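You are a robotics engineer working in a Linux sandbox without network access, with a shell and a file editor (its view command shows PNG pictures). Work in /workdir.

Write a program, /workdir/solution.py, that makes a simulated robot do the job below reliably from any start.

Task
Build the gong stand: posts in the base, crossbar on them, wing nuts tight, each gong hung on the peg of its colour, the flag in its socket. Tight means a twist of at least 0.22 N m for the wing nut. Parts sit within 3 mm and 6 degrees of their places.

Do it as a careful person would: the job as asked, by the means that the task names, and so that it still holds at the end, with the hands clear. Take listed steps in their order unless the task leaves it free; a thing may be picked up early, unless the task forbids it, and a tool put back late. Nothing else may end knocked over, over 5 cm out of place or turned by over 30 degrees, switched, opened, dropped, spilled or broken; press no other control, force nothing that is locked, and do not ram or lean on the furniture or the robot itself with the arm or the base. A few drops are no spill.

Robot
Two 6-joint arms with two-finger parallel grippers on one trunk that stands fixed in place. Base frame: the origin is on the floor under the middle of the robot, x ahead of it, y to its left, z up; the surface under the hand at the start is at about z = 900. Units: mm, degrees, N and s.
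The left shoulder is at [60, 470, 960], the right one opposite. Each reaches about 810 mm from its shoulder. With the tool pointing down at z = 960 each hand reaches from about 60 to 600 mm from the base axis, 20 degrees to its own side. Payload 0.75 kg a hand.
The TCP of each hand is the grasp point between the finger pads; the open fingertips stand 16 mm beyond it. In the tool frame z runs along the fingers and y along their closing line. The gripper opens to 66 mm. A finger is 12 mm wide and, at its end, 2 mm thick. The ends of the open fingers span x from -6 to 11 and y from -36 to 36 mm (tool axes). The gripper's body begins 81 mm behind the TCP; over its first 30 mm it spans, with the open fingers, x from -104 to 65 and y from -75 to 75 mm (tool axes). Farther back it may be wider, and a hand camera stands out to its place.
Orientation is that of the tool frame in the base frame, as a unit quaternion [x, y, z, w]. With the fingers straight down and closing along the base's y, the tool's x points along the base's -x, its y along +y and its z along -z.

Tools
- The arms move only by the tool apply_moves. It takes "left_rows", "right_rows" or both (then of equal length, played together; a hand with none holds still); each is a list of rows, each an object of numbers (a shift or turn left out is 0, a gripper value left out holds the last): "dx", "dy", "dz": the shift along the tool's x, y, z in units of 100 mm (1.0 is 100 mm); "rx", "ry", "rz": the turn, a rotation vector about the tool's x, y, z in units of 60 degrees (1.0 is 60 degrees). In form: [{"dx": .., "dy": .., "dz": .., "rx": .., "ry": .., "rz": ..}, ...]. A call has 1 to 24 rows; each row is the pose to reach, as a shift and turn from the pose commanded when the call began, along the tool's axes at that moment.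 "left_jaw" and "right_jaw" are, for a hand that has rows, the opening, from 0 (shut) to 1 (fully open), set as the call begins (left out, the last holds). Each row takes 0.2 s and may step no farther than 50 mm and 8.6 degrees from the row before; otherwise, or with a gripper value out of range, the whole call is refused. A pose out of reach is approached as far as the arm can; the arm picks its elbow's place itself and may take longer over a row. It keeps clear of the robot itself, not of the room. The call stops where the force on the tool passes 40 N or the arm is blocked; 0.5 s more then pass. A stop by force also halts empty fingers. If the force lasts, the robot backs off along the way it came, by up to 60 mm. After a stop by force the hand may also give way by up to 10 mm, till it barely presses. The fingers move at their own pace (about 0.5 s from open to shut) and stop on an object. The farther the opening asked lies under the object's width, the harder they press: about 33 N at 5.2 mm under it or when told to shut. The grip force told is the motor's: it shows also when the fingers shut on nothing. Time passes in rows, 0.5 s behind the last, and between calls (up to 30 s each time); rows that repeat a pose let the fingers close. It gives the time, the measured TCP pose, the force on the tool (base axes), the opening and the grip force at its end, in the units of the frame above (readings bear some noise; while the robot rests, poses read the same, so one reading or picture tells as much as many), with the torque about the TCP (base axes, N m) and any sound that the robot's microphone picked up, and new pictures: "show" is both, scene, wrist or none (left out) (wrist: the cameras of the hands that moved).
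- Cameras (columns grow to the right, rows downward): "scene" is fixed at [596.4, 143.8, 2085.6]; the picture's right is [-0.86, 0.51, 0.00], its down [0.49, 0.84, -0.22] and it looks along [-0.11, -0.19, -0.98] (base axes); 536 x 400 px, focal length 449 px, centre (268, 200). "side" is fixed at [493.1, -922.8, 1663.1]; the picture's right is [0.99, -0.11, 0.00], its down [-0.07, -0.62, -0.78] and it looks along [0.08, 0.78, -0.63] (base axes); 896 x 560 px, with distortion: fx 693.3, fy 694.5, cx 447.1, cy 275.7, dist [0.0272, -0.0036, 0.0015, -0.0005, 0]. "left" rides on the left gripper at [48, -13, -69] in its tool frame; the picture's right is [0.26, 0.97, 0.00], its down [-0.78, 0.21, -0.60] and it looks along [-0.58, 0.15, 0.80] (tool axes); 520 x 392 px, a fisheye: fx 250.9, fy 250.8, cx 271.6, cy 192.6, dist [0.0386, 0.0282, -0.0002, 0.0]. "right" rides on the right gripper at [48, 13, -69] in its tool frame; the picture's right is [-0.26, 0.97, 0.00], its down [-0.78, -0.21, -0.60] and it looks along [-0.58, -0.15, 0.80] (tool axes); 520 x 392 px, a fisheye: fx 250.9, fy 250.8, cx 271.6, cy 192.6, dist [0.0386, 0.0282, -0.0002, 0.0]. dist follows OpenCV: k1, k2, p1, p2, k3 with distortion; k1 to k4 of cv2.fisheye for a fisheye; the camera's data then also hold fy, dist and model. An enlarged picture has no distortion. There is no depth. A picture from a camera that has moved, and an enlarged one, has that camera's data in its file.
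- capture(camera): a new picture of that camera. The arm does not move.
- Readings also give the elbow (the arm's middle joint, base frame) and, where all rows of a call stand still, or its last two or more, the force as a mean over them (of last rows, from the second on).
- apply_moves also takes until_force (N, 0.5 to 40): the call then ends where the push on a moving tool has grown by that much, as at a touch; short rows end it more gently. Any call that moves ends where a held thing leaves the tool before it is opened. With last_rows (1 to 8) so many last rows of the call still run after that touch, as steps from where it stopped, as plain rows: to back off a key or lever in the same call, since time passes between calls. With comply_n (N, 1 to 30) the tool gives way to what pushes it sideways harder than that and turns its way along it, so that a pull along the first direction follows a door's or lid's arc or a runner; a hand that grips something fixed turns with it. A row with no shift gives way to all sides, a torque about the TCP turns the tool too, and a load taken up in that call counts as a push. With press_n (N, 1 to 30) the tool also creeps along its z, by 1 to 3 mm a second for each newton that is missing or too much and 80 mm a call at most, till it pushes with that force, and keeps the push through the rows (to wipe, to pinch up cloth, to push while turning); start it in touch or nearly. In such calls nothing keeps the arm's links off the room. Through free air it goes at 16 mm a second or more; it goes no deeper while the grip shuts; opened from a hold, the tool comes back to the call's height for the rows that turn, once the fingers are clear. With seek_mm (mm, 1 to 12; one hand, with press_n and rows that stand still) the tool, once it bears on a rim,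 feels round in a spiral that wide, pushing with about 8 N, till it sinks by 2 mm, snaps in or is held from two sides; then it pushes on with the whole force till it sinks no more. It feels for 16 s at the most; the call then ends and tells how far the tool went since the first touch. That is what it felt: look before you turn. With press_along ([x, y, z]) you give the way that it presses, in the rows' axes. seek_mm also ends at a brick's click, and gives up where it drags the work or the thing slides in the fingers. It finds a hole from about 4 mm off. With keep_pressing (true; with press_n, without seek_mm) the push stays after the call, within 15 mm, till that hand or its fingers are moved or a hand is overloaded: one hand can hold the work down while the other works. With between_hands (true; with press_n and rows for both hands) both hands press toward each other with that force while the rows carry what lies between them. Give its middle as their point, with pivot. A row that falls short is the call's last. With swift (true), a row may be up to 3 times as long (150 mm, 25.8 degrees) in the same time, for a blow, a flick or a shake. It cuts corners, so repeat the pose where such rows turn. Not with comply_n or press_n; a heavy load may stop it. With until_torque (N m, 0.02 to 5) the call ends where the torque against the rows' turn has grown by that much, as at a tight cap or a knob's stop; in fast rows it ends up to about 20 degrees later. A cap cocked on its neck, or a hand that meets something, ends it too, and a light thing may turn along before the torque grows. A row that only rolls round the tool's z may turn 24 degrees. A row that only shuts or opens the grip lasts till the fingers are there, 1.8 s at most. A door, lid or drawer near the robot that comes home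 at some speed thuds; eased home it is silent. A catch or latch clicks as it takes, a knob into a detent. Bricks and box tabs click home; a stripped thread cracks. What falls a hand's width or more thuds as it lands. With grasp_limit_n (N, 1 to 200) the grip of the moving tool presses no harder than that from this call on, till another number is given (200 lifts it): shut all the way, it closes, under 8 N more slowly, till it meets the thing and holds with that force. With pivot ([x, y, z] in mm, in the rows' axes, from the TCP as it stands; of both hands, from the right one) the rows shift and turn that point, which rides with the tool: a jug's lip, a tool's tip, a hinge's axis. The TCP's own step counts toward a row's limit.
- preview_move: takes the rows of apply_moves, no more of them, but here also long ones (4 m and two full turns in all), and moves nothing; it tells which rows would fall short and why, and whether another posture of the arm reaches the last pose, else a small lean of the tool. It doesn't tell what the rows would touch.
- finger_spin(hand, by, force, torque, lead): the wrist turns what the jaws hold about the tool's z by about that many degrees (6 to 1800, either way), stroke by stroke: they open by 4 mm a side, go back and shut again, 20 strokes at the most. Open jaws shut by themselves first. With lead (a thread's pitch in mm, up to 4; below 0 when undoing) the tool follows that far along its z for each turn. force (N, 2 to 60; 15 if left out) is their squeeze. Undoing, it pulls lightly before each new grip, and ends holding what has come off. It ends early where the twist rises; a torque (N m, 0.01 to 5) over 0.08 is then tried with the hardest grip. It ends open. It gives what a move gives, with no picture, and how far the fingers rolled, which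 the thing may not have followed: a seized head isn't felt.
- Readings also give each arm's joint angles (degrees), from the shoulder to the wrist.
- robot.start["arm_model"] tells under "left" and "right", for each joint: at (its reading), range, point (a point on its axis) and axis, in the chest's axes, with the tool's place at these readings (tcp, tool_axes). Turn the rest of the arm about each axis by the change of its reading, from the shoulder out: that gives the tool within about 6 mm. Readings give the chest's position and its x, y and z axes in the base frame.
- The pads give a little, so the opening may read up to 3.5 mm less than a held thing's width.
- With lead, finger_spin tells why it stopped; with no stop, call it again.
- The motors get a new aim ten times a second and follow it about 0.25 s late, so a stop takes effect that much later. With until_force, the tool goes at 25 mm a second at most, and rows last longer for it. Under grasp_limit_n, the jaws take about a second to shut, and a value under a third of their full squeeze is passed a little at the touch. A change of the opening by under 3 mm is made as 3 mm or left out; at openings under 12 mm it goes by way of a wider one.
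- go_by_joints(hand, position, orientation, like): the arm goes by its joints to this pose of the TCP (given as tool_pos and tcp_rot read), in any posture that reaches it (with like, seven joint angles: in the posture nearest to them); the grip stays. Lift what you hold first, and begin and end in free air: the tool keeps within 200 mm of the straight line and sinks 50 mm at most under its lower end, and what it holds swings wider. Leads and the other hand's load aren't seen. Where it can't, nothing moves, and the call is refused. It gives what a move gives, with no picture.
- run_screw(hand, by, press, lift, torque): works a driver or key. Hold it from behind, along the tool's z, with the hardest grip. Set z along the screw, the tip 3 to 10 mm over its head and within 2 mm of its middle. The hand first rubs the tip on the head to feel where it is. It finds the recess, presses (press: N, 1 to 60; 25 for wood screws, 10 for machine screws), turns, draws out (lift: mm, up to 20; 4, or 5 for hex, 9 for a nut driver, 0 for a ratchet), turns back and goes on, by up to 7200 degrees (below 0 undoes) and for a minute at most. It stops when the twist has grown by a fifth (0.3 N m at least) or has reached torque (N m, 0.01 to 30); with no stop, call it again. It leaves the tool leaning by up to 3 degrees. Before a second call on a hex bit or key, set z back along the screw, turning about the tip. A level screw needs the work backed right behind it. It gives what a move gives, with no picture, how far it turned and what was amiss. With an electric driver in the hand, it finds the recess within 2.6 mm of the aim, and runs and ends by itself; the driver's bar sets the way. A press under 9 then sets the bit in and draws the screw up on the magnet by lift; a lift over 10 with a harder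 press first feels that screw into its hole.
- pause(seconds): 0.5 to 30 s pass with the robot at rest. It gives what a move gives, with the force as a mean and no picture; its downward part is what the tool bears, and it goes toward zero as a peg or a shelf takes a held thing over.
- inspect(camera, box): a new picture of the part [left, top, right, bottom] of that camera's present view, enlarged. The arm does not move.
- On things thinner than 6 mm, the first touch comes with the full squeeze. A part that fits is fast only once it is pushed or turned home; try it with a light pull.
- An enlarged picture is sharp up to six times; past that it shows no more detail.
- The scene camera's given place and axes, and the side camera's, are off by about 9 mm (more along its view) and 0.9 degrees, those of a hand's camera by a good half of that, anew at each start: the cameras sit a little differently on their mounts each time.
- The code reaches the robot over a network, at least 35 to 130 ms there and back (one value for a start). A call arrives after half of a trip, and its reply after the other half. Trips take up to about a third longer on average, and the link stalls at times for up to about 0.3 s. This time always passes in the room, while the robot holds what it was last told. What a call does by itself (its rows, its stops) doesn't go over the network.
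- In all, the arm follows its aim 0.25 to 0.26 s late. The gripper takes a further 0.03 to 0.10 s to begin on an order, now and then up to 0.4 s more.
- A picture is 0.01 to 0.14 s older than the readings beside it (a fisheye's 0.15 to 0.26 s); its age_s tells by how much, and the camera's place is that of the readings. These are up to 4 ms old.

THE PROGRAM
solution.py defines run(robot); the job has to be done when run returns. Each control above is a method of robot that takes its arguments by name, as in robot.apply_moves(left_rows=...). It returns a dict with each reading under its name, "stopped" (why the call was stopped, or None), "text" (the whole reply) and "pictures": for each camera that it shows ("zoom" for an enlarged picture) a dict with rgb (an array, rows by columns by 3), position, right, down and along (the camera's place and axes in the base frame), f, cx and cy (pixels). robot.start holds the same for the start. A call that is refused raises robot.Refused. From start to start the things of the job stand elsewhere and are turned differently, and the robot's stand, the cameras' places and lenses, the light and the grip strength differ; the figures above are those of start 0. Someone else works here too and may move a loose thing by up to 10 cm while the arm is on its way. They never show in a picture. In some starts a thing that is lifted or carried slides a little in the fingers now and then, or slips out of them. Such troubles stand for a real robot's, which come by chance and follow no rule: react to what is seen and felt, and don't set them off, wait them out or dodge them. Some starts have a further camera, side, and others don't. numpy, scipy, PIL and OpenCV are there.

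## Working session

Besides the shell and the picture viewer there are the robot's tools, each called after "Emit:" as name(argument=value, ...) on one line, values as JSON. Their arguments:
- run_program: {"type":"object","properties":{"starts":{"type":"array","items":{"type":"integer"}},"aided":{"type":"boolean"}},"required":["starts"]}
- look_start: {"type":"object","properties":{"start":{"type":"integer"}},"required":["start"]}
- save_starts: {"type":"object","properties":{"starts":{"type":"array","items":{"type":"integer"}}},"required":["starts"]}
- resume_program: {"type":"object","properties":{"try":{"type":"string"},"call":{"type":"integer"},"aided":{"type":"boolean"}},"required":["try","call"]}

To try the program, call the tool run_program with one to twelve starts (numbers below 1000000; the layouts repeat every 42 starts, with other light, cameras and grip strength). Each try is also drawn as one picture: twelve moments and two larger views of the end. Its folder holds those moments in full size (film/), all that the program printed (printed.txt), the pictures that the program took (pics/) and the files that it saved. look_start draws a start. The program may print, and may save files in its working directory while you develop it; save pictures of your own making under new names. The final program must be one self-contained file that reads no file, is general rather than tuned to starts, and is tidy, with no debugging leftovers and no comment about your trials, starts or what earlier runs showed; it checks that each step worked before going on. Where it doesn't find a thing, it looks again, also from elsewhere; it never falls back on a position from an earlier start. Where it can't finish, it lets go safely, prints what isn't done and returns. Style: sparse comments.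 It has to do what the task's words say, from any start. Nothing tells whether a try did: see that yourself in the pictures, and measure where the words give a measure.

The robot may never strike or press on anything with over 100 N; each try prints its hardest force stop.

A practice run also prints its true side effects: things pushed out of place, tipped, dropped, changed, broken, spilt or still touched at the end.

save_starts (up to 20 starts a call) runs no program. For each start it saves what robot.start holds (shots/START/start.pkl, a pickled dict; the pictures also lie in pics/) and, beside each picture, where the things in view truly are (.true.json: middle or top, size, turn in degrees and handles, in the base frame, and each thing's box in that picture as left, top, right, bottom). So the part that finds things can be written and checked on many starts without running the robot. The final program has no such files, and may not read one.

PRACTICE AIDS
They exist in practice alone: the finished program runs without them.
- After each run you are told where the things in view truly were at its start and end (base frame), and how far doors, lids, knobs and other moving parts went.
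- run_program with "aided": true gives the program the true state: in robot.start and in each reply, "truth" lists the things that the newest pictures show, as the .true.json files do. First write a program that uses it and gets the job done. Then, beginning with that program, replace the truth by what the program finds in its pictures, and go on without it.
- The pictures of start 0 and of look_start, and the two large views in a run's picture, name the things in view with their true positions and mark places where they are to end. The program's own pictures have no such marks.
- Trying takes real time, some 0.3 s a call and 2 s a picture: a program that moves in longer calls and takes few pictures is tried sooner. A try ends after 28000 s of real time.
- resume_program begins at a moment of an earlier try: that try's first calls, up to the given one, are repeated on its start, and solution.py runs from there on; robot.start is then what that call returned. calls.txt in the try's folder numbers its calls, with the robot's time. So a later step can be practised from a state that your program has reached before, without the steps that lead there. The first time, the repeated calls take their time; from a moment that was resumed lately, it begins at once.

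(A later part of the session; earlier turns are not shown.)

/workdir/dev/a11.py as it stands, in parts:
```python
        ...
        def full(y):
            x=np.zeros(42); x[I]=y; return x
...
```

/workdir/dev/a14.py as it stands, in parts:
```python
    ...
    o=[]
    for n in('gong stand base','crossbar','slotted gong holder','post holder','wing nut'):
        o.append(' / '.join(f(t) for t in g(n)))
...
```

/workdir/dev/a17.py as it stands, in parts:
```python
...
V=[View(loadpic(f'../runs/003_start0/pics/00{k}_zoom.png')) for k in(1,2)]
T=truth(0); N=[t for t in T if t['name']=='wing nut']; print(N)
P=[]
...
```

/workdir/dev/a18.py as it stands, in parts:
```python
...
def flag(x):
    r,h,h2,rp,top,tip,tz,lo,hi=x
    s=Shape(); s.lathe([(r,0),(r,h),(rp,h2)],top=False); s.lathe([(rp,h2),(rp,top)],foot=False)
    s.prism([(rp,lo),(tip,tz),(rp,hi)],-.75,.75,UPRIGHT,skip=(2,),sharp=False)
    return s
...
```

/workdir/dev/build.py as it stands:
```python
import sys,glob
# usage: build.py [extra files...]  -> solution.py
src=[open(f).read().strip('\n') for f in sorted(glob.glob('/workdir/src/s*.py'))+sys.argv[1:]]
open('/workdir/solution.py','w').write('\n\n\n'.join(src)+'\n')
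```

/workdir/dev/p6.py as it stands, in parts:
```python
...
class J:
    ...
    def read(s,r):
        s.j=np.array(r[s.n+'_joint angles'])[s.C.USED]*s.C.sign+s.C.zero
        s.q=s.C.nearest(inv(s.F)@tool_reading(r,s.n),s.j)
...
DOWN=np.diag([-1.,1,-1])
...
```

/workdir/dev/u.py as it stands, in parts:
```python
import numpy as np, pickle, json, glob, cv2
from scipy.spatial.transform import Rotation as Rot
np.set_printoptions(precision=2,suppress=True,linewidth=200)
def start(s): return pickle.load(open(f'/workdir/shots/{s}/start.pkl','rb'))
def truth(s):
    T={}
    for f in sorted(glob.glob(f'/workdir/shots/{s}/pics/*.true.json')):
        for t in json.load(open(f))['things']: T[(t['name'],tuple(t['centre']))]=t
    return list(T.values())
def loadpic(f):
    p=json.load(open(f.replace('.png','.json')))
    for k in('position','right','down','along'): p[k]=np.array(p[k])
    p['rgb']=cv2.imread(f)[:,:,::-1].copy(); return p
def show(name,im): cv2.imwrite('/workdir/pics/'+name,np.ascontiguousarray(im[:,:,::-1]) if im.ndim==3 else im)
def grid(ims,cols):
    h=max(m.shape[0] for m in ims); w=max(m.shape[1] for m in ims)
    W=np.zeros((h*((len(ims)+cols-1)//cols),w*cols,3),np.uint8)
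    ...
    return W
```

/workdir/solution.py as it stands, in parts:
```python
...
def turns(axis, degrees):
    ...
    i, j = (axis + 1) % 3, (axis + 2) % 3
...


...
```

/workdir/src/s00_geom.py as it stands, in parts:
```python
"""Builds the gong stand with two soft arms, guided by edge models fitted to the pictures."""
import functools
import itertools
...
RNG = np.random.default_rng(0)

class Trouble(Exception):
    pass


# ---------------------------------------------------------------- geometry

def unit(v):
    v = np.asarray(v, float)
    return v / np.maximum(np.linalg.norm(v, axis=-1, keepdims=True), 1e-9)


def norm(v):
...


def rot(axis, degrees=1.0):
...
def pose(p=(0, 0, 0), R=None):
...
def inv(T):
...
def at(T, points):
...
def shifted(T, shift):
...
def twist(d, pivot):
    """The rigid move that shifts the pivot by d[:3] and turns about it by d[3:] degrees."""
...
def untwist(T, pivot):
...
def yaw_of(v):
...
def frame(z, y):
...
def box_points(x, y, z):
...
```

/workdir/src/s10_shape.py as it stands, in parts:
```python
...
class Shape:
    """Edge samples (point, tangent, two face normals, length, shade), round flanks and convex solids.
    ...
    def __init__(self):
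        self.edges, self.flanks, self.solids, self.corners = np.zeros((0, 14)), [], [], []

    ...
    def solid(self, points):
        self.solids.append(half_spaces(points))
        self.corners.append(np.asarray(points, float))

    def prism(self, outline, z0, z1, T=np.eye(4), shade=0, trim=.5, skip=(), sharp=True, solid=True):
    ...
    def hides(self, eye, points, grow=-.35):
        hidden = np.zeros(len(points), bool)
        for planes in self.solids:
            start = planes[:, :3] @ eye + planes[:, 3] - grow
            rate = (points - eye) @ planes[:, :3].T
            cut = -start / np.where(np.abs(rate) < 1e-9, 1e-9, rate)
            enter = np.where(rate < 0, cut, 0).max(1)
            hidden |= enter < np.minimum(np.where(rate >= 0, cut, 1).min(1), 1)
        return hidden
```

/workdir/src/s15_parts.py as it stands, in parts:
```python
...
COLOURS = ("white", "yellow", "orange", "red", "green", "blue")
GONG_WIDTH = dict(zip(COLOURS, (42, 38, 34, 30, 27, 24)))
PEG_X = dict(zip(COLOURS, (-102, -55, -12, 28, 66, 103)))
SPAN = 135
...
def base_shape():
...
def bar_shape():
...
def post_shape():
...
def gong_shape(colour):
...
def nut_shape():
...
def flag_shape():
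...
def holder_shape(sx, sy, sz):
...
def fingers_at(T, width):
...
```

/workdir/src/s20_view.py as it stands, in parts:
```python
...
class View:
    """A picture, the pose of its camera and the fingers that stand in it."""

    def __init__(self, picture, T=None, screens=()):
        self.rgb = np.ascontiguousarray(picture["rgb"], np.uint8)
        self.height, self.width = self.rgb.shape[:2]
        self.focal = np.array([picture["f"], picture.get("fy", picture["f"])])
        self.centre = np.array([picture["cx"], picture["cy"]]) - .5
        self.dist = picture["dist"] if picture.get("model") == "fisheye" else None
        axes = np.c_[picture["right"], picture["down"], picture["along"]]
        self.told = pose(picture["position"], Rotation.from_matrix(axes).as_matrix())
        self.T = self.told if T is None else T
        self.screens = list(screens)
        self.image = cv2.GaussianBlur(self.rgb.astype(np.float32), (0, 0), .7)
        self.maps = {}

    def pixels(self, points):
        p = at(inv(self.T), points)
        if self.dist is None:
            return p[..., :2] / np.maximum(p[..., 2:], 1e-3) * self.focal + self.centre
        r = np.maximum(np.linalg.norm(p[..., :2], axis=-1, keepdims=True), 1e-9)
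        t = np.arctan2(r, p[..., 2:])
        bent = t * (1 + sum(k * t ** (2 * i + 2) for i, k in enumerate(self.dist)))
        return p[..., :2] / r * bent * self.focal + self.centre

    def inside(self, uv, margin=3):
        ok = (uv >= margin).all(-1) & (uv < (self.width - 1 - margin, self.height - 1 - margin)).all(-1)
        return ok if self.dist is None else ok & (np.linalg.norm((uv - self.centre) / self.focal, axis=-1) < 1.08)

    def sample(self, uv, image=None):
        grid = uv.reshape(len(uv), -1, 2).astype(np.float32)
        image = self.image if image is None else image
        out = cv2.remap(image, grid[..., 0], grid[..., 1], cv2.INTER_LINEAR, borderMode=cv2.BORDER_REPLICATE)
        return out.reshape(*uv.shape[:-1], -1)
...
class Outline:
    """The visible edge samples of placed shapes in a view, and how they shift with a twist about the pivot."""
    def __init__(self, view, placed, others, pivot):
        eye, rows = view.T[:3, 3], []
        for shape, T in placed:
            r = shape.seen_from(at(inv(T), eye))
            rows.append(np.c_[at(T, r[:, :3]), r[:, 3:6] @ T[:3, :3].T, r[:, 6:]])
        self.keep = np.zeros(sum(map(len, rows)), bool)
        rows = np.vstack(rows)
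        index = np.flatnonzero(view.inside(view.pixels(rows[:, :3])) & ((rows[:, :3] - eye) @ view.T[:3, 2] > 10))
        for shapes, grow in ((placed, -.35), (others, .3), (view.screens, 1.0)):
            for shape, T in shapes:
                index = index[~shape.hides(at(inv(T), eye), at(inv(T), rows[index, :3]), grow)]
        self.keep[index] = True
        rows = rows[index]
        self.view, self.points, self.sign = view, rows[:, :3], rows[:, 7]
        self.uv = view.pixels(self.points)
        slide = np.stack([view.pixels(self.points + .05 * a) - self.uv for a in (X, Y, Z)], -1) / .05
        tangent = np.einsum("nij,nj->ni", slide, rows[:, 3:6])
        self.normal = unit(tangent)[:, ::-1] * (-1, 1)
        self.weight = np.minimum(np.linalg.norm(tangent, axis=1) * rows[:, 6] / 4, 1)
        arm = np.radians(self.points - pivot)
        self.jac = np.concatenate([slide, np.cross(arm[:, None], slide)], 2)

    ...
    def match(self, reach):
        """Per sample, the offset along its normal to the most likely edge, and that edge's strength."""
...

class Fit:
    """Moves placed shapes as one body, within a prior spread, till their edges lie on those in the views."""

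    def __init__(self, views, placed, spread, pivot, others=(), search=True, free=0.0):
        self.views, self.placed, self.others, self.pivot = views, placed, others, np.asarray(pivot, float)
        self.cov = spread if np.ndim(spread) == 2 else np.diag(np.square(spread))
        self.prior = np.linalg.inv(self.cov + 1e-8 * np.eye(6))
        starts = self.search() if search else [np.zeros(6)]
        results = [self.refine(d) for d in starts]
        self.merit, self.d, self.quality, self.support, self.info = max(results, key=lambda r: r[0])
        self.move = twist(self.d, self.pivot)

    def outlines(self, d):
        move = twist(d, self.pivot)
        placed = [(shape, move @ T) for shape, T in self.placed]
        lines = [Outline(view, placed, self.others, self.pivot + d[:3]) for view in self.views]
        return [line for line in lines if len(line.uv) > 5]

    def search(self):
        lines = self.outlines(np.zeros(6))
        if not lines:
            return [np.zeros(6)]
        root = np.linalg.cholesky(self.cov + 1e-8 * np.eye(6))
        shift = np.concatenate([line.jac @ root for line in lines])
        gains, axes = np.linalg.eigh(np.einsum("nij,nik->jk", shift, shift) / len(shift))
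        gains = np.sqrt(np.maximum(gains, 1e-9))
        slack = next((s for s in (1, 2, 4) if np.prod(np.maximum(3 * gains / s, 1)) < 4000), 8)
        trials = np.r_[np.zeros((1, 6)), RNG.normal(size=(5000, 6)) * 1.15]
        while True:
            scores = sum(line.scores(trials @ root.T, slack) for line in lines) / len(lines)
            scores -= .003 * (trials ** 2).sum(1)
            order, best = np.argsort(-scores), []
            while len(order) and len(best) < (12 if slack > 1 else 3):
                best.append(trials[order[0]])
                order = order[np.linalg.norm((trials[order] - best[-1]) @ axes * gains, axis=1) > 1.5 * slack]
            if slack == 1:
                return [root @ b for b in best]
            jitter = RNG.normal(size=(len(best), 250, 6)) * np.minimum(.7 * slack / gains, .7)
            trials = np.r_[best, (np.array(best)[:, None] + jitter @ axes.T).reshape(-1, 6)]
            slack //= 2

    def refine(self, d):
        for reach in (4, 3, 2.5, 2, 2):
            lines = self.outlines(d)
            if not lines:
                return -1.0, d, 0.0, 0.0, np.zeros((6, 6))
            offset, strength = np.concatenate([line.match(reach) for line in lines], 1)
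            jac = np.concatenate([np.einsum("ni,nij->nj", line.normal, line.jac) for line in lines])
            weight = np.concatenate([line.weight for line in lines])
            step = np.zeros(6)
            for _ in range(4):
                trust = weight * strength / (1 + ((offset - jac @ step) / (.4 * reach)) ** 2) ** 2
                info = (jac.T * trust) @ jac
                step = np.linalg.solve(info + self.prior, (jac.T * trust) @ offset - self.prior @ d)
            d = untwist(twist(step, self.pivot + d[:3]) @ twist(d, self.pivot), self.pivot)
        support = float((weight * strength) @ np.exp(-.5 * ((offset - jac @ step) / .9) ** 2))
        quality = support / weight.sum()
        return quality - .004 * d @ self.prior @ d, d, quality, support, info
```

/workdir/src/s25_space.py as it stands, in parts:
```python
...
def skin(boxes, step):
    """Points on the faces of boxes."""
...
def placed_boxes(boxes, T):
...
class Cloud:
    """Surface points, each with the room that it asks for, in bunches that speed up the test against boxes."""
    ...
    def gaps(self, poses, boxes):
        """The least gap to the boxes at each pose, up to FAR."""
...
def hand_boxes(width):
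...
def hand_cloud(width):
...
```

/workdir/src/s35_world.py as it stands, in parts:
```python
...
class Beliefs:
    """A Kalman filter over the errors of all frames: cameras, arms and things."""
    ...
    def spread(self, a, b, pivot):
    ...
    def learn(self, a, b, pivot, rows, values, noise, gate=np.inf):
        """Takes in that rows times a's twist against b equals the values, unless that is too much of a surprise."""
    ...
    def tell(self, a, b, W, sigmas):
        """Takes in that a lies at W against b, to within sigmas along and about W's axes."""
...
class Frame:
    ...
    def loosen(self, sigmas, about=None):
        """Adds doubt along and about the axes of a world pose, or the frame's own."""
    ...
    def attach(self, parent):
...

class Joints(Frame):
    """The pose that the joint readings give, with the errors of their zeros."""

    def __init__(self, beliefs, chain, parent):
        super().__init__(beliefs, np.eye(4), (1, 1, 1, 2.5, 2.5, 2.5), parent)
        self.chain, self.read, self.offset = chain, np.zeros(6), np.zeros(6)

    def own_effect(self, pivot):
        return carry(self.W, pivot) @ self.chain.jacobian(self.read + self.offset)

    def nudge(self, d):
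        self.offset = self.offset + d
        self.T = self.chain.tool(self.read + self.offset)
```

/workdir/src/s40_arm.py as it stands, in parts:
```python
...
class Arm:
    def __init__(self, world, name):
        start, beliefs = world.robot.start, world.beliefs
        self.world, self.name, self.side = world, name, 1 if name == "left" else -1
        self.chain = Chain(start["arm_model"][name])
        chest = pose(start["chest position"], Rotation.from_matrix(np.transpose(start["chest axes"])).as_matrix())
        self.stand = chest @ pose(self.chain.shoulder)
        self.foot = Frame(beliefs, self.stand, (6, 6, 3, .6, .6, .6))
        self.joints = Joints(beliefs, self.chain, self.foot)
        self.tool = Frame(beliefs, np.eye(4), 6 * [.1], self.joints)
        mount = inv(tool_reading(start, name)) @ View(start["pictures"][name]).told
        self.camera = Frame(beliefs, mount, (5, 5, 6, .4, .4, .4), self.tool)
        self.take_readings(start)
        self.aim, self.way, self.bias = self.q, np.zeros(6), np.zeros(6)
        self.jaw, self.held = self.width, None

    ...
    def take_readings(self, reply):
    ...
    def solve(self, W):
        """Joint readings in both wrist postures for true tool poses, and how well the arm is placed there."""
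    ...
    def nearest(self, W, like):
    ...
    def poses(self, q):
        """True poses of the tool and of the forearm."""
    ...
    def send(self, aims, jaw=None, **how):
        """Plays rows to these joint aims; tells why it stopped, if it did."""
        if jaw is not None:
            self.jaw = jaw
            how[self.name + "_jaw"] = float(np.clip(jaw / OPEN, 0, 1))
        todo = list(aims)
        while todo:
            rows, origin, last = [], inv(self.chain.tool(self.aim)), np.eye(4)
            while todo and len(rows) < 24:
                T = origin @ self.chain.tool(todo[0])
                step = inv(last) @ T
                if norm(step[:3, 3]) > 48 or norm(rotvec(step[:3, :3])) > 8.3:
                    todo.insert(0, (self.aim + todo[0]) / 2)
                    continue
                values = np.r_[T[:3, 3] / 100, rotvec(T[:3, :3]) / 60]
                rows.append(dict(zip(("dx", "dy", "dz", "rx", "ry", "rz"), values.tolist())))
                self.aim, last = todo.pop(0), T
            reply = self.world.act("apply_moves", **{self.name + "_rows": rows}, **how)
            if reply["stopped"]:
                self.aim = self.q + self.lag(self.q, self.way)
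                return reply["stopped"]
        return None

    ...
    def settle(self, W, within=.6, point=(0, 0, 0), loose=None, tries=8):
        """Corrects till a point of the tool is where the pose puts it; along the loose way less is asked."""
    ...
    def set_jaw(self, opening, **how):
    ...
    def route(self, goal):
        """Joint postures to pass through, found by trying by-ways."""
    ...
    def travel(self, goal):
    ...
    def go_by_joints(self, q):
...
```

```bash
cd /workdir; python3 - <<'E'
s=open('src/s20_view.py').read()
i=s.index('class Fit:')
s=s[:i]+'''class Fit:
    """Moves placed shapes as one body, within a prior spread, till their edges lie on those in the view."""

    def __init__(self, view, placed, cov, pivot, others=()):
        self.placed, self.others, self.pivot = placed, others, pivot
        self.root = np.linalg.cholesky(cov + 1e-6 * np.eye(6))
        self.prior = np.linalg.inv(self.root @ self.root.T)
        self.d, self.quality, self.support, self.info = np.zeros(6), 0.0, 0.0, np.zeros((6, 6))
        line = self.outline(view, self.d)
        if len(line.uv) < 8:
            return
        doubt = np.sqrt(((line.jac @ self.root) ** 2).sum((1, 2)).mean())
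        shrink = int(np.clip(min(doubt / 7, np.ptp(line.uv, axis=0).max() / 45), 1, 4))
        small = view.shrunk(shrink)
        starts = [self.d] + (self.search(small) if doubt > 1.5 else [])
        best = max((self.refine(small, d) for d in starts), key=lambda result: result[0])
        if shrink > 1:
            best = self.refine(view, best[1])
        _, self.d, self.quality, self.support, self.info = best

    def outline(self, view, d):
        move = twist(d, self.pivot)
        return Outline(view, [(shape, move @ T) for shape, T in self.placed], self.others, self.pivot + d[:3])

    def search(self, view):
        line = self.outline(view, np.zeros(6))
        if len(line.uv) < 8:
            return []
        shift = line.jac @ self.root
        gains, axes = np.linalg.eigh(np.einsum("nij,nik->jk", shift, shift) / len(shift))
        gains = np.sqrt(np.maximum(gains, 1e-9))
        slack = next((s for s in (1, 2, 4) if np.prod(np.maximum(3 * gains / s, 1)) < 3000), 8)
        trials = np.r_[np.zeros((1, 6)), RNG.normal(size=(4000, 6))]
        while True:
            scores = line.scores(trials @ self.root.T, slack) - .004 * (trials ** 2).sum(1)
            order, best = np.argsort(-scores), []
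            while len(order) and len(best) < (12 if slack > 1 else 3):
                best.append(trials[order[0]])
                order = order[np.linalg.norm((trials[order] - best[-1]) @ axes * gains, axis=1) > 1.5 * slack]
            if slack == 1:
                return [self.root @ b for b in best]
            jitter = RNG.normal(size=(len(best), 200, 6)) * np.minimum(.7 * slack / gains, .7)
            trials = np.r_[best, (np.array(best)[:, None] + jitter @ axes.T).reshape(-1, 6)]
            slack //= 2

    def refine(self, view, d):
        for reach in (4, 3, 2.5, 2):
            line = self.outline(view, d)
            if len(line.uv) < 8:
                return -1.0, d, 0.0, 0.0, np.zeros((6, 6))
            offset, strength = line.match(reach)
            jac, step = np.einsum("ni,nij->nj", line.normal, line.jac), np.zeros(6)
            for _ in range(4):
                trust = line.weight * strength / (1 + ((offset - jac @ step) / (.4 * reach)) ** 2) ** 2
                info = (jac.T * trust) @ jac
                step = np.linalg.solve(info + self.prior, (jac.T * trust) @ offset - self.prior @ d)
            d = untwist(twist(step, self.pivot + d[:3]) @ twist(d, self.pivot), self.pivot)
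        slack = max(.9, .25 * view.scale(self.pivot))
        support = float((line.weight * strength) @ np.exp(-.5 * ((offset - jac @ step) / slack) ** 2))
        quality = support / line.weight.sum()
        return quality - .004 * d @ self.prior @ d, d, quality, support, info

    def measurement(self, view):
        """Rows and values of unit noise; edges err together, so only a few count as independent."""
        gain = min(10 / max(self.support, 1), .5) / (.3 + .2 * view.scale(self.pivot)) ** 2
        sizes, axes = np.linalg.eigh(self.info)
        sizes, axes = sizes[sizes > 1e-6], axes[:, sizes > 1e-6]
        return (axes * np.sqrt(gain * sizes)).T, axes.T @ (self.info + self.prior) @ self.d * np.sqrt(gain / sizes)
'''
s=s.replace('''    """A picture, the pose of its camera and the fingers that stand in it."""

    def __init__(self, picture, T=None, screens=()):''','''    """A picture and the pose of its camera."""

    def __init__(self, picture, T=None):''')
s=s.replace('''        self.screens = list(screens)
''','')
s=s.replace('''        self.maps = {}

''','''        self.maps = {}

    def shrunk(self, k):
        if k == 1:
            return self
        small = copy.copy(self)
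        small.width, small.height, small.maps = self.width // k, self.height // k, {}
        small.focal, small.centre = self.focal / k, (self.centre + .5) / k - .5
        whole = self.rgb[:small.height * k, :small.width * k].astype(np.float32)
        small.image = cv2.GaussianBlur(cv2.resize(whole, (small.width, small.height), interpolation=cv2.INTER_AREA),
                                       (0, 0), .6)
        return small

    def scale(self, point):
        """Pixels to the millimetre there."""
        p = at(inv(self.T), point)
        return self.focal[0] / max(p[2] if self.dist is None else norm(p), 20)

''')
s=s.replace('''((placed, -.35), (others, .3), (view.screens, 1.0)):
            for shape, T in shapes:
                index = index[~shape.hides(at(inv(T), eye), at(inv(T), rows[index, :3]), grow)]
        self.keep[index] = True
''','''((placed, -.35), (others, .3)):
            for shape, T in shapes:
                index = index[~shape.hides(at(inv(T), eye), at(inv(T), rows[index, :3]), grow)]
        self.keep[index] = True
''')
open('src/s20_view.py','w').write(s)
s=open('src/s10_shape.py').read()
s=s.replace('''        hidden = np.zeros(len(points), bool)
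        for planes in self.solids:
''','''        hidden = np.zeros(len(points), bool)
        if not len(points):
            return hidden
        middle = points.mean(0)
        way, far = unit(middle - eye), norm(middle - eye)
        wide = np.linalg.norm(points - middle, axis=1).max()
        for planes, (centre, radius) in zip(self.solids, self.bounds):
            along = np.clip((centre - eye) @ way, 0, far)
            if norm(eye + along * way - centre) > radius + wide + 1:
                continue
''')
s=s.replace('self.solids, self.corners = np','self.solids, self.bounds = np').replace('''        self.corners.append(np.asarray(points, float))
''','''        centre = np.mean(points, 0)
        self.bounds.append((centre, np.linalg.norm(points - centre, axis=1).max()))
''')
open('src/s10_shape.py','w').write(s)
s=open('src/s00_geom.py').read()
s=s.replace('import functools','import copy\nimport functools')
open('src/s00_geom.py','w').write(s)
E
cat > src/s45_kinds.py <<'E'
# ---------------------------------------------------------------- kinds of things and their grips

Grip = collections.namedtuple("Grip", "T width cost")


def grips_about(point, closing, ahead, width, leans, cost=0.0, depth=11.0):
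    """Tool poses that pinch a point, from the way ahead leaned about the closing line."""
    grips = []
    for lean, flip in itertools.product(leans, (1, -1)):
        R = frame(rot(closing, lean) @ ahead, flip * closing)
        grips.append(Grip(pose(point - R @ (4.5, 0, depth), R), width, cost))
    return grips


class Kind:
    def __init__(self, shape, boxes, grips=()):
        self.shape, self.boxes = shape, boxes
        self.points = skin(boxes, 6 if max(half.max() for _, half in boxes) < 80 else 10)
        self.cloud = Cloud(self.points, 0)
        self.centre = (self.points.min(0) + self.points.max(0)) / 2
        self.grips = [g for g in grips if hand_cloud(round(g.width + 5)).gaps(g.T, boxes)[0] > 0]


def post_kind():
    grips = []
    for closing in (X, Y):
        for z, cost in ((45, 4), (65, 0), (85, 1), (102, 3)):
            grips += grips_about(z * Z, closing, -Z, 16, range(-135, 136, 15), cost, 9)
    return Kind(post_shape(), [box((-8, 8), (-8, 8), (0, 112)), box((-3, 3), (-3, 3), (112, 138))], grips)


def bar_kind():
    boxes, grips = [box((-150, 150), (-9, 9), (0, 14)), box((-8, 8), (-8, 8), (14, 27.5))], []
    for x in PEG_X.values():
        boxes += [box((x - 6.5, x + 6.5), (-20, -9), (.5, 13.5)), box((x - 4, x + 4), (-35, -20), (3, 11))]
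    for x in (8, -33.5, 47):
        grips += grips_about(np.array([x, 0, 7.5]), Y, -Z, 18, range(-40, 41, 10), abs(x) / 8, 12.5)
    for x in (-33.5, 19, 47):
        for ahead in (Y, -Y):
            grips += grips_about(np.array([x, 0, 7]), Z, ahead, 14, range(-45, 46, 15), abs(x) / 8, 10)
    return Kind(bar_shape(), boxes, grips)


def nut_kind():
    boxes = [box((-8.5, 8.5), (-8.5, 8.5), (0, 12)), box((-17.5, 17.5), (-2, 2), (6, 22.5))]
    return Kind(nut_shape(), boxes, grips_about(18 * Z, X, -Z, 35, range(-120, 121, 15), 0, 10))


def gong_kind(colour):
    w = GONG_WIDTH[colour]
    top = w + 33
    boxes = [box((-w / 2, w / 2), (-2, 2), (0, w)), box((-10, 10), (-2, 2), (w, top))]
    grips = (grips_about((top - 9) * Z, X, -Z, 20, range(-90, 91, 15), 0)
             + grips_about(w / 2 * Z, X, -Z, w, [*range(-135, -59, 15), *range(60, 136, 15)], 1))
    return Kind(gong_shape(colour), boxes, grips)


def flag_kind():
    boxes = [box((-6, 6), (-6, 6), (0, 44)), box((-2, 2), (-2, 2), (44, 75)), box((2, 20), (-1, 1), (50, 75)),
             box((20, 36), (-1, 1), (56, 68))]
    grips = []
    for turn in range(0, 180, 15):
        grips += grips_about(32 * Z, rot(Z, turn) @ X, -Z, 12, range(-105, 106, 15))
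    return Kind(flag_shape(), boxes, grips)


def base_kind():
    boxes = [box((-150, 150), (-40, 40), (0, 8))] + [box((x - 14, x + 14), (-14, 14), (8, 34)) for x in (-SPAN, SPAN)]
    return Kind(base_shape(), boxes)


def holder_kind(sx, sy, sz):
    return Kind(holder_shape(sx, sy, sz), [box((-sx / 2, sx / 2), (-sy / 2, sy / 2), (0, sz))])


class Thing(Frame):
    def __init__(self, beliefs, name, kind):
        super().__init__(beliefs, np.eye(4), 6 * [0])
        self.name, self.kind, self.found = name, kind, False

    @property
    def centre(self):
        return at(self.W, self.kind.centre)

    @property
    def boxes(self):
        return placed_boxes(self.kind.boxes, self.W)
E
sed -i 's/^import copy$/import collections\nimport copy/' src/s00_geom.py
cat > src/s50_scene.py <<'E'
# ---------------------------------------------------------------- the robot's room and its cameras

def solid_shape(boxes):
    s = Shape()
    for T, half in boxes:
        s.solid(at(T, box_points(*zip(-half, half))))
    return s


HAND_SHAPE, FOREARM_SHAPE = solid_shape(HAND), solid_shape(FOREARM)
OWN_HAND_SHAPE = solid_shape(HAND[:4])


class World:
    def __init__(self, robot):
        self.robot, self.beliefs = robot, Beliefs()
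        self.left, self.right = self.arms = Arm(self, "left"), Arm(self, "right")
        self.whole = {name: View(picture) for name, picture in robot.start["pictures"].items()}
        self.cameras = {"scene": Frame(self.beliefs, self.whole["scene"].told, (7, 7, 12, .6, .6, .6)),
                        "left": self.left.camera, "right": self.right.camera}
        self.table, self.clutter, self.things = 900.0, [], []
        post, nut = post_kind(), nut_kind()
        self.base, self.bar, self.flag = (self.add(*row) for row in (
            ("base", base_kind()), ("crossbar", bar_kind()), ("flag", flag_kind())))
        self.gong_holder = self.add("gong holder", holder_kind(180, 130, 16))
        self.post_holder = self.add("post holder", holder_kind(150, 45, 24))
        self.posts, self.nuts = [self.add("post", post) for _ in "ab"], [self.add("wing nut", nut) for _ in "ab"]
        self.gongs = {colour: self.add(colour + " gong", gong_kind(colour)) for colour in COLOURS}

    def add(self, name, kind):
        self.things.append(Thing(self.beliefs, name, kind))
        return self.things[-1]

    def other(self, arm):
        return self.right if arm is self.left else self.left

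    def act(self, control, **arguments):
        try:
            reply = getattr(self.robot, control)(**arguments)
        except self.robot.Refused as why:
            raise Trouble("%s was refused: %s" % (control, why))
        for arm in self.arms:
            arm.take_readings(reply)
        return reply

    def fixed_boxes(self, without=()):
        """The table, the arms' feet, the clutter and all things that are in no hand."""
        boxes = [box((-500, 1500), (-1500, 1500), (self.table - 500, self.table))] + self.clutter
        boxes += [box((-90, 90), (-90, 90), (-100, 50), arm.stand) for arm in self.arms]
        for thing in self.things:
            if thing.found and thing not in without and not any(thing is arm.held for arm in self.arms):
                boxes += thing.boxes
        return boxes

    def boxes(self, arm, without=()):
        other = self.other(arm)
        boxes = self.fixed_boxes(without) + other.boxes()
        return boxes + other.held.boxes if other.held and other.held not in (arm.held, *without) else boxes

    def screens(self, camera, without=None):
        """All that may hide something from a camera."""
        placed = [(thing.kind.shape, thing.W) for thing in self.things if thing.found and thing is not without]
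        for arm in self.arms:
            tool, forearm = arm.poses(arm.q)
            if without is not arm.tool:
                placed += fingers_at(tool, arm.width)
            placed += [(OWN_HAND_SHAPE, tool)] if camera == arm.name else [(HAND_SHAPE, tool), (FOREARM_SHAPE, forearm)]
        return placed

    def blank(self, camera):
        """The camera's whole view as it stands now, to project with."""
        view = copy.copy(self.whole[camera])
        view.T = self.cameras[camera].W
        return view

    def picture(self, camera, points=None, margin=10.0):
        """A new picture, enlarged round the points; None where they are out of sight."""
        view = self.blank(camera)
        if points is None:
            return View(self.robot.capture(camera=camera)["pictures"][camera], view.T)
        uv = view.pixels(points)
        seen = view.inside(uv) & ((points - view.T[:3, 3]) @ view.T[:3, 2] > 20)
        if not seen.any():
            return None
        size = np.array([view.width, view.height])
        shape = np.ones(2) if view.dist is not None else size / size[0]
        half = (np.ptp(uv[seen], axis=0) / 2 + margin * view.scale(points[seen].mean(0))) / shape
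        if view.dist is not None and half.max() > 150:
            return self.picture(camera)
        half = np.clip(half.max(), size[0] / 12, (size / shape).min() / 2 - 1) * shape
        middle = np.clip((uv[seen].min(0) + uv[seen].max(0)) / 2, half, size - half - 1)
        reply = self.robot.inspect(camera=camera, box=np.r_[middle - half, middle + half].round(1).tolist())
        return View(reply["pictures"]["zoom"], view.T)

    def observe(self, view, camera, thing, placed=None, slack=(1.0, 1.0), least=.55):
        """Fits a thing in a picture and learns from it: True, False where it isn't there, None if out of sight."""
        eye = self.cameras[camera]
        view.T, others = eye.W, self.screens(camera, thing)
        placed = placed or [(thing.kind.shape, thing.W)]
        line = Outline(view, placed, others, 0 * Z)
        if line.weight.sum() < 14:
            return None
        pivot = line.points.mean(0)
        extra = np.repeat(slack, 3)
        fit = Fit(view, placed, 1.5 * self.beliefs.spread(thing, eye, pivot) + np.diag(extra ** 2), pivot, others)
        self.note(view, camera, thing, placed, others, fit)
        if fit.quality < least:
            return False
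        rows, values = fit.measurement(view)
        if not self.beliefs.learn(thing, eye, pivot, rows, values, np.eye(len(rows)), 25):
            thing.loosen(1.5 * extra if isinstance(thing, Thing) else 6 * [.3], pose(pivot))
            return self.beliefs.learn(thing, eye, pivot, rows, values, np.eye(len(rows)), 40)
        return True

    def note(self, *_):
        pass

    def look(self, camera, things, points=None, margin=10.0, **how):
        if points is None:
            points = np.vstack([at(thing.W, thing.kind.points) for thing in things])
        view = self.picture(camera, points, margin)
        return [view and self.observe(view, camera, thing, **how) for thing in things]

    def see_fingers(self, arm, camera):
        view = self.picture(camera, at(arm.W, box_points((0, 10), (-45, 45), (-20, 16))), 5)
        return view and self.observe(view, camera, arm.tool, fingers_at(arm.W, arm.width), (.3, .1))
E
cd dev; python3 - <<'E'
import time; t=time.time()
from lib import *
class Rb: start=start(0); Refused=Exception
w=World(Rb); print(time.time()-t)
for th in w.things: print(th.name,len(th.kind.grips),len(th.kind.points))
a=w.right; print(a.q,a.W.round(2),hand_cloud(66).bunches.shape)
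t=time.time(); q=a.nearest(pose((300,-500,1000),DOWN),a.q); print(a.route(q),time.time()-t)
E
```

```text
0.6439800262451172
base 0 670
crossbar 89 504
flag 264 174
gong holder 0 594
post holder 0 666
post 280 272
post 280 272
wing nut 34 100
wing nut 34 100
white gong 50 198
yellow gong 50 198
orange gong 50 168
red gong 50 142
green gong 50 142
blue gong 50 120
[ 59.91  21.98  55.49  -0.13 103.65  59.64] [[  -1.     -0.     -0.01  262.6 ]
 [  -0.      1.     -0.02 -121.4 ]
 [   0.01   -0.02   -1.   1108.9 ]
 [   0.      0.      0.      1.  ]] (64, 24, 4)
[array([ -7.06,  -9.74, 111.58,   0.  ,  78.16,  -7.07])] 0.0024144649505615234
```

```bash
cd /workdir; cat > src/s60_handle.py <<'E'
# ---------------------------------------------------------------- looking, picking and passing

Hold = collections.namedtuple("Hold", "cost arm grip q W")
PLAY = 12


def backed(W, distance):
    return W @ pose((0, 0, -distance))


def joint_cost(a, b):
    return np.abs(a - b) @ (1, 1, 1, .5, .5, .3) / 100


def park(arm):
    q = np.array([25.0 * arm.side, -14, 96, 0, 95, 0])
    if np.abs(arm.q - q).max() > 4:
        arm.travel(q)


def go(arm, q):
    """Travels there; the other arm makes room if it has to."""
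    other = arm.world.other(arm)
    load = arm.held and (arm.held.kind.cloud, inv(arm.W) @ arm.held.W)
    if not other.held and arm.gaps(q, other.boxes(), arm.width, load)[0] < 14:
        park(other)
    try:
        arm.travel(q)
    except Trouble:
        if other.held:
            raise
        park(other)
        arm.travel(q)


def vantage(arm, points, distances, cost_of, count=2500):
    """A posture from which the arm's camera sees the points; cost_of rates ways from them to the camera and joints."""
    world, point = arm.world, points.mean(0)
    ways = unit(RNG.normal(size=(count, 3)) + unit(arm.stand[:3, 3] + 400 * Z - point))
    sight = unit(np.array([-.2, .06 * arm.side, 1]) + RNG.normal(size=(count, 3)) * .08)
    spin = RNG.normal(size=(count, 3))
    bases = [np.stack([z, unit(np.cross(z, y)), unit(np.cross(z, np.cross(z, y)))], -1)
             for z, y in ((-ways, spin), (sight, Y))]
    W = np.tile(np.eye(4), (count, 1, 1))
    W[:, :3, :3] = bases[0] @ bases[1].swapaxes(1, 2)
    eyes = point + ways * RNG.uniform(*distances, (count, 1))
    W[:, :3, 3] = eyes - W[:, :3, :3] @ arm.camera.T[:3, 3]
    both, margin = arm.solve(W)
    k, branch = np.nonzero((margin > 3) & (W[:, 0, 3, None] > 190))
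    q = both[k, branch]
    cost = cost_of(ways[k], q) + joint_cost(q, arm.q)
    boxes, screens = world.boxes(arm), world.screens(arm.name)
    load = arm.held and (arm.held.kind.cloud, inv(arm.W) @ arm.held.W)
    screens = [(shape, T) for shape, T in screens if norm(T[:3, 3] - arm.W[:3, 3]) > 40]
    order = np.argsort(cost)[:300]
    best, least = None, np.inf
    for i in order[arm.gaps(q[order], boxes, arm.width, load) > 14][:25]:
        hidden = np.any([shape.hides(at(inv(T), eyes[k[i]]), at(inv(T), points), -1) for shape, T in screens], 0)
        if cost[i] + 10 * hidden.mean() < least:
            best, least = q[i], cost[i] + 10 * hidden.mean()
    if best is None:
        raise Trouble("no place for the %s camera" % arm.name)
    return best


def calibrate(arm, marks):
    """Learns how the camera sits and how the joints' zeros are off, from views of things that stand still."""
    world, visited = arm.world, []
    for mark in marks:
        def cost_of(ways, q):
            fresh = [np.linalg.norm((q - seen) * (1, 1, 1, 1, 1, .4), axis=1) for seen in visited]
            return 30 * np.maximum(.6 - ways[:, 2], 0) - np.min(fresh + [np.full(len(q), 100)], 0) / 20

        go(arm, vantage(arm, mark[None], (200, 300), cost_of))
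        visited.append(arm.q)
        if len(visited) <= 2:
            world.see_fingers(arm, arm.name)
        view = world.picture(arm.name)
        for thing in (world.base, world.bar, world.gong_holder, world.post_holder):
            world.observe(view, arm.name, thing)


def holds(arm, thing, W, way, grips, boxes, play):
    """The grips with which an arm can have a thing at a pose, move it along the way, and come or go empty."""
    tools = W @ np.array([grip.T for grip in grips])
    moved = tools.copy()
    moved[:, :3, 3] += way
    both, margin = arm.solve(np.stack([tools, backed(tools, 40), moved], 1))
    margin = np.minimum(margin.min(1), 40 - np.ptp(both, axis=1).max(-1))
    found = []
    for width in {grip.width for grip in grips}:
        i, branch = np.nonzero((margin > 0) & np.array([grip.width == width for grip in grips])[:, None])
        q = both[i, :, branch]
        gap = np.minimum.reduce([arm.gaps(q[:, k], boxes, width + (play if k < 2 else 0)) for k in range(3)]
                                + [arm.gaps(.7 * q[:, 0] + .3 * q[:, 1], boxes, width + play)])
        cost = 12 / (1 + margin[i, branch] / 4) + 14 / (1 + np.maximum(gap, 0)) + joint_cost(q[:, 0], arm.q) / 2
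        found += [Hold(c + grips[k].cost, arm, grips[k], j, W) for c, k, j, g in zip(cost, i, q[:, 0], gap) if g > .5]
    return found


def can_share(kind, a, b):
    """Whether two hands can hold a thing at once, the second coming in and the first going off."""
    if a.T[:3, 2] @ b.T[:3, 2] > .3:
        return False
    return (hand_cloud(round(b.width + PLAY)).gaps([backed(b.T, d) for d in (0, 20, 45)],
                                                   placed_boxes(hand_boxes(a.width), a.T)).min() > 1.5
            and hand_cloud(round(a.width + PLAY)).gaps([backed(a.T, d) for d in (0, 20, 45)],
                                                       placed_boxes(hand_boxes(b.width), b.T)).min() > 1.5)


def meeting(thing, giver, given, taker, taken, boxes, count=600):
    """Joints of both arms for passing a thing low over the table, or None."""
    world = giver.world
    across = unit(given.T[:3, 2] - taken.T[:3, 2])
    R = np.swapaxes(frame(across, RNG.normal(size=3)), 0, 1)
    R = (Rotation.from_rotvec(RNG.normal(size=(count, 3)) * .45).as_matrix() @ frame(-giver.side * Y, X)
         @ turns(2, RNG.uniform(0, 360, count)) @ R)
    spot = np.c_[world.front + RNG.uniform(0, 170, count), RNG.uniform(-130, 130, count),
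                 world.table + RNG.uniform(70, 300, count)]
    W = np.tile(np.eye(4), (count, 1, 1))
    W[:, :3, :3], W[:, :3, 3] = R, spot - R @ thing.kind.centre
    cost, joints = (spot[:, 2] - world.table) / 60 + np.maximum(world.front + 70 - spot[:, 0], 0) / 15, []
    for arm, grip in ((giver, given), (taker, taken)):
        both, margin = arm.solve(np.stack([W @ grip.T, backed(W @ grip.T, 60)], 1))
        margin = np.minimum(margin.min(1), 40 - np.ptp(both, axis=1).max(-1))
        costs = np.where(margin > 2, 12 / (1 + np.abs(margin) / 4) + joint_cost(both[:, 0], arm.q) / 2, np.inf)
        cost = cost + costs.min(1)
        joints.append(both[np.arange(count), :, costs.argmin(1)])
    order = np.argsort(cost)[:min(80, np.isfinite(cost).sum())]
    order = order[thing.kind.cloud.gaps(W[order], boxes) > 14]
    for arm, grip, q in ((giver, given, joints[0]), (taker, taken, joints[1])):
        for k in (0, 1):
            order = order[arm.gaps(q[order, k], boxes, grip.width + PLAY) > 12]
    return (joints[0][order[0], 0], joints[1][order[0], 0]) if len(order) else None


def plan(world, thing, goals, way, lift, suits=None):
    """Holds that lead from where a thing is to one of the goals: the first, those after each passing, the last."""
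    boxes, kind = world.fixed_boxes([thing]), thing.kind
    holder = next((arm for arm in world.arms if arm.held is thing), None)
    if holder:
        grip = Grip(inv(thing.W) @ holder.W, holder.grip.width, 0.0)
        firsts = [Hold(0.0, holder, grip, holder.q, thing.W)]
    else:
        firsts = [h for arm in world.arms if not arm.held for h in holds(arm, thing, thing.W, lift, kind.grips, boxes, PLAY)]
    lasts = []
    for arm, goal in itertools.product(world.arms, goals):
        grips = kind.grips + ([firsts[0].grip] if arm is holder else [])
        lasts += [h._replace(cost=h.cost + (suits(h) if suits else 0)) for h in holds(arm, thing, goal, way, grips, boxes, 6)]
    firsts, lasts = (sorted((h for h in group if h.cost < 100), key=lambda h: h.cost) for group in (firsts, lasts))
    ends = {(h.arm, id(h.grip)): h for h in reversed(lasts)}
    chains = [(a.cost + b.cost - a.grip.cost, a, b) for a in firsts if (b := ends.get((a.arm, id(a.grip))))]
    starts = {(h.arm, id(h.grip)): h for h in reversed(firsts)}.values()
    chains += [(a.cost + b.cost + 22, a, b) for a in starts for b in ends.values()
               if a.arm is not b.arm and a.grip.T[:3, 2] @ b.grip.T[:3, 2] < .3]
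    for _, a, b in sorted(chains, key=lambda chain: chain[0])[:1500]:
        if a.arm is b.arm:
            return [a, b]
        if can_share(kind, a.grip, b.grip) and meeting(thing, a.arm, a.grip, b.arm, b.grip, boxes):
            return [a, b, b]
    for a, b in sorted(itertools.product(firsts[:12], lasts[:12]), key=lambda pair: pair[0].cost + pair[1].cost):
        helper = world.other(a.arm)
        for grip in kind.grips if a.arm is b.arm else ():
            if (can_share(kind, a.grip, grip) and can_share(kind, grip, b.grip)
                    and meeting(thing, a.arm, a.grip, helper, grip, boxes)
                    and meeting(thing, helper, grip, b.arm, b.grip, boxes)):
                return [a, Hold(0.0, helper, grip, None, None), b, b]
    raise Trouble("no grip brings the %s to its place" % thing.name)


def close_on(arm, thing, grip):
    """Comes the last way in, shuts the fingers and checks that the thing is between them."""
    world = arm.world
    arm.line(backed(thing.W @ grip.T, 22))
    arm.settle(backed(thing.W @ grip.T, 22), 1.5)
    if world.look(arm.name, [thing])[0] is False:
        arm.line(backed(arm.W, 30))
        raise Lost(thing)
    W = thing.W @ grip.T
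    arm.line(W, 6)
    arm.settle(W, .9, tries=4)
    arm.set_jaw(0)
    if not -5 < arm.width - grip.width < 2.5:
        arm.set_jaw(grip.width + PLAY)
        arm.line(backed(arm.W, 40))
        raise Lost(thing)
    arm.grip = grip._replace(width=arm.width)


def take_over(arm, thing):
    """From now on the thing rides in this hand, centred between its pads."""
    pinch = arm.W @ pose((4.5, 0, 10))
    thing.attach(arm.tool)
    thing.loosen((.4, 1, .4, 2, 1.5, 2), pinch)
    rest = arm.W @ inv(arm.grip.T)
    arm.world.beliefs.tell(Marker(thing, inv(rest) @ pinch), arm.tool, pinch, (9, .3, 9, 2.5, 30, 2.5))
    arm.held = thing


def pick(hold, thing, lift):
    arm, grip = hold.arm, hold.grip
    arm.set_jaw(grip.width + PLAY)
    go(arm, arm.nearest(backed(thing.W @ grip.T, 40), hold.q))
    if not any(arm.world.look(arm.name, [thing], slack=(2, 3))):
        raise Lost(thing)
    close_on(arm, thing, grip)
    take_over(arm, thing)
    arm.line(shifted(arm.W, lift), 6, touching=True)
    check_held(arm)


def check_held(arm):
    thing = arm.held
    if arm.width < arm.grip.width - 4:
        let_go(arm, arm.width)
        raise Lost(thing)
    thing.loosen((.5, .1, .5, .5, 1.5, .5), arm.W @ pose((4.5, 0, 10)))
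    return arm.world.look(arm.name, [thing])[0]


def let_go(arm, opening):
    thing, arm.held = arm.held, None
    if thing.parent is arm.tool:
        thing.attach(None)
    arm.set_jaw(opening)


def pass_to(taker, grip, thing):
    world = taker.world
    giver = world.other(taker)
    given = giver.grip._replace(T=inv(thing.W) @ giver.W)
    joints = meeting(thing, giver, given, taker, grip, world.fixed_boxes(), 3000)
    if not joints:
        raise Trouble("no room to pass the %s" % thing.name)
    go(giver, joints[0])
    check_held(giver)
    taker.set_jaw(grip.width + PLAY)
    taker.travel(taker.nearest(backed(thing.W @ grip.T, 60), joints[1]))
    world.look(taker.name, [thing], slack=(2, 2))
    close_on(taker, thing, grip)
    take_over(taker, thing)
    let_go(giver, giver.width + PLAY)
    giver.line(backed(giver.W, 55))
    check_held(taker)


def bring(world, thing, goals, way, lift, suits=None):
    """Gets a thing into a hand that can put it in its place; returns that last hold."""
    steps = plan(world, thing, goals, way, lift, suits)
    if steps[0].arm.held is not thing:
        pick(steps[0], thing, lift)
        steps = plan(world, thing, goals, way, lift, suits)
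    for step in steps[1:-1]:
        pass_to(step.arm, step.grip, thing)
    return steps[-1]
E
python3 - <<'E'
s=open('/workdir/src/s35_world.py').read()
s=s.replace('''class Joints(Frame):''','''class Marker:
    """A pose that is fixed on a frame."""

    def __init__(self, on, T):
        self.W, self.effect = on.W @ T, on.effect


class Joints(Frame):''')
open('/workdir/src/s35_world.py','w').write(s)
s=open('/workdir/src/s00_geom.py').read()
s=s.replace('''class Trouble(Exception):
    pass
''','''class Trouble(Exception):
    pass


class Lost(Trouble):
    def __init__(self, thing):
        super().__init__("the %s is not where it was thought to be" % thing.name)
        self.thing = thing
''')
open('/workdir/src/s00_geom.py','w').write(s)
s=open('/workdir/src/s40_arm.py').read()
s=s.replace("self.jaw, self.held = self.width, None","self.held = self.grip = None").replace("            self.jaw = jaw\n","")
open('/workdir/src/s40_arm.py','w').write(s)
E
cat > dev/h.py <<'E'
# ---- dev harness
import pickle, io, time, sys, glob, traceback
np.set_printoptions(precision=2,suppress=True,linewidth=200)
T0=time.time(); LOGF=[]
def log(*a):
    LOGF.append('[%d %.0fs] '%(NCALL[0],time.time()-T0)+' '.join(str(np.round(x,2)) if isinstance(x,(np.ndarray,float)) else str(x) for x in a))
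    open('log.txt','a').write(LOGF[-1]+'\n')
NCALL=[0]; TRUTH={}
class Counting:
    def __init__(s,r): s.r=r; s.start=r.start; s.Refused=r.Refused
    def __getattr__(s,n):
        def f(**k):
            r=getattr(s.r,n)(**k); NCALL[0]+=1
            if r.get('stopped'): log('STOP',n,r['stopped'])
            if 'sound' in r or 'ound' in r.get('text',''): log('SOUND',r.get('sound'),[l for l in r['text'].split('\n') if 'ound' in l])
            if r.get('truth'): TRUTH['last']=r['truth']
            return r
        return f
NPIC=[0]
def _note(self,view,camera,thing,placed,others,fit):
    NPIC[0]+=1; name=getattr(thing,'name','fingers').replace(' ','_')
    im=view.rgb[:,:,::-1].copy()
    for d,col in((np.zeros(6),(0,0,255)),(fit.d,(0,255,0))):
        for p in fit.outline(view,d).uv[::1 if col[1] else 2]: cv2.circle(im,tuple(int(x*16) for x in p),10,col,-1,cv2.LINE_AA,4)
    cv2.putText(im,'%.2f'%fit.quality,(4,30),0,.5,(0,255,255),1)
    cv2.imwrite('f%04d_%s_%s.jpg'%(NCALL[0],camera,name),im)
    log('  fit',camera,name,'q %.2f sup %d'%(fit.quality,fit.support),fit.d.round(1),'sd',np.sqrt(np.diag(fit.root@fit.root.T)).round(1))
World.note=_note
class _P(pickle.Pickler):
    def persistent_id(s,o):
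        if isinstance(o,Counting): return ('robot',)
        if isinstance(o,Kind): return ('kind',s.kinds[id(o)])
        if isinstance(o,type) and globals().get(o.__name__) is o and o.__module__==World.__module__: return ('cls',o.__name__)
    def reducer_override(s,o):
        if type(o).__module__==World.__module__ and not isinstance(o,(type,tuple)) and hasattr(o,'__dict__') and not callable(o):
            return object.__new__,(type(o),),o.__dict__
        if isinstance(o,(Grip,Hold)): return type(o),tuple(o)
        return NotImplemented
def checkpoint(w,tag,extra=None):
    f=open('ck_%s.pkl'%tag,'wb'); p=_P(f); p.kinds={id(t.kind):i for i,t in enumerate(w.things)}
    for v in w.whole.values(): v.maps={}
    p.dump((w,NCALL[0],extra)); f.close(); log('CHECKPOINT',tag,'call',NCALL[0])
def restore(robot,path):
    class Rb: start=pickle.load(open('/workdir/shots/0/start.pkl','rb'))
    kinds=[t.kind for t in World(Rb).things]
    class U(pickle.Unpickler):
        def persistent_load(s,i): return robot if i[0]=='robot' else kinds[i[1]] if i[0]=='kind' else globals()[i[1]]
    w,NCALL[0],extra=U(open(path,'rb')).load(); return w,extra
GONG_SLOT=dict(white=(0,-38),yellow=(58,38),orange=(-58,38),red=(-58,-38),green=(0,38),blue=(58,-38))
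def from_truth(w,T):
    g=lambda n:[t for t in T if t['name']==n]
    def put(th,t,z=900,sg=(2,2,.1,.05,.05,1.5)):
        R=rot(Z,t['yaw']); c=np.array(t['centre'])-R@th.kind.centre; c[2]=z
        th.put(pose(c,R),sg); th.found=True
    put(w.base,g('gong stand base')[0]); put(w.bar,g('crossbar')[0])
    ps=g('square post'); fl=g('wind flag')[0]; ps.sort(key=lambda t:-norm(np.subtract(t['centre'],fl['centre'])))
    put(w.post_holder,ps[1])
    t=g('white gong')[0]; put(w.gong_holder,dict(yaw=t['yaw'],centre=t['centre']+rot(Z,t['yaw'])@(0,38,0)))
    for p,x in zip(w.posts,(-50,0)): p.put(w.post_holder.W@pose((x,0,5)),(.5,.5,.2,.7,.7,1.5),w.post_holder); p.found=True
    w.flag.put(w.post_holder.W@pose((50,0,4.7)),(.4,.4,.3,2,2,4),w.post_holder); w.flag.found=True
    for c,th in w.gongs.items(): th.put(w.gong_holder.W@pose((*GONG_SLOT[c],5)),(.5,.3,.2,1,.3,.7),w.gong_holder); th.found=True
    for n,t in zip(w.nuts,g('wing nut')):
        W=pose((*t['centre'][:2],908.5),rot(Z,t['yaw'])@rot(X,90))@pose((0,0,-11.5)); n.put(W,(2,.1,2,1,3,6)); n.found=True
    w.front=w.bar.centre[0]-30
def guarded(f):
    def run(robot):
        try: f(Counting(robot))
        except Exception: log(traceback.format_exc()); print(traceback.format_exc()[-900:])
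        print('calls',NCALL[0],'real %.0f'%(time.time()-T0))
    return run
def snap(w,tag,points,cam='side',margin=30):
    p=w.robot.start['pictures'].get(cam) if 'pictures' in w.robot.start else None
    v=w.whole[cam]; uv=v.pixels(np.reshape(points,(-1,3))); c=uv.mean(0); h=np.ptp(uv,axis=0).max()/2+margin*v.scale(np.reshape(points,(-1,3))[0])
    b=np.clip([c[0]-h*1.6,c[1]-h,c[0]+h*1.6,c[1]+h],0,[v.width,v.height]*2)
    r=w.robot.inspect(camera=cam,box=b.tolist()); cv2.imwrite('s%04d_%s.jpg'%(NCALL[0],tag),r['pictures']['zoom']['rgb'][:,:,::-1])
E
cat > dev/e1.py <<'E'
@guarded
def run(robot):
    w=World(robot); from_truth(w,robot.start['truth'])
    w.clutter=[box((w.base.centre[0]+85,1200),(-900,900),(900,1070))]
    for a in w.arms: a.go_by_joints(a.q+[0,-5,0,0,0,0])
    for a in w.arms: park(a)
    for th in (w.base,w.bar,w.gong_holder,w.post_holder,*w.nuts): w.look('scene',[th])
    for a,h in((w.left,w.gong_holder),(w.right,w.post_holder)):
        b=w.base.centre+[-40,0,0]; m=(b+h.centre)/2
        calibrate(a,[m,b,h.centre,m,b,m]); park(a)
        log(a.name,'offset',a.joints.offset,'foot',untwist(a.foot.T@inv(a.stand),a.stand[:3,3]),'bias',a.bias)
    for th in w.things: log(th.name,th.centre,yaw_of(th.W[:3,0]))
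    checkpoint(w,'cal')
    nut=w.nuts[1]; post=w.posts[0]
    goals=[post.W@pose((0,0,136),rot(Z,a)) for a in range(0,360,15)]
    h=bring(w,nut,goals,12*Z,30*Z)
    log('width',h.arm.width,'grip',inv(nut.W)@h.arm.W)
    snap(w,'held',nut.centre)
    checkpoint(w,'held',h)
E
cd dev; python3 build.py h.py e1.py; python3 -c "
import ast;ast.parse(open('../solution.py').read())"
```

```text
(no output)
```

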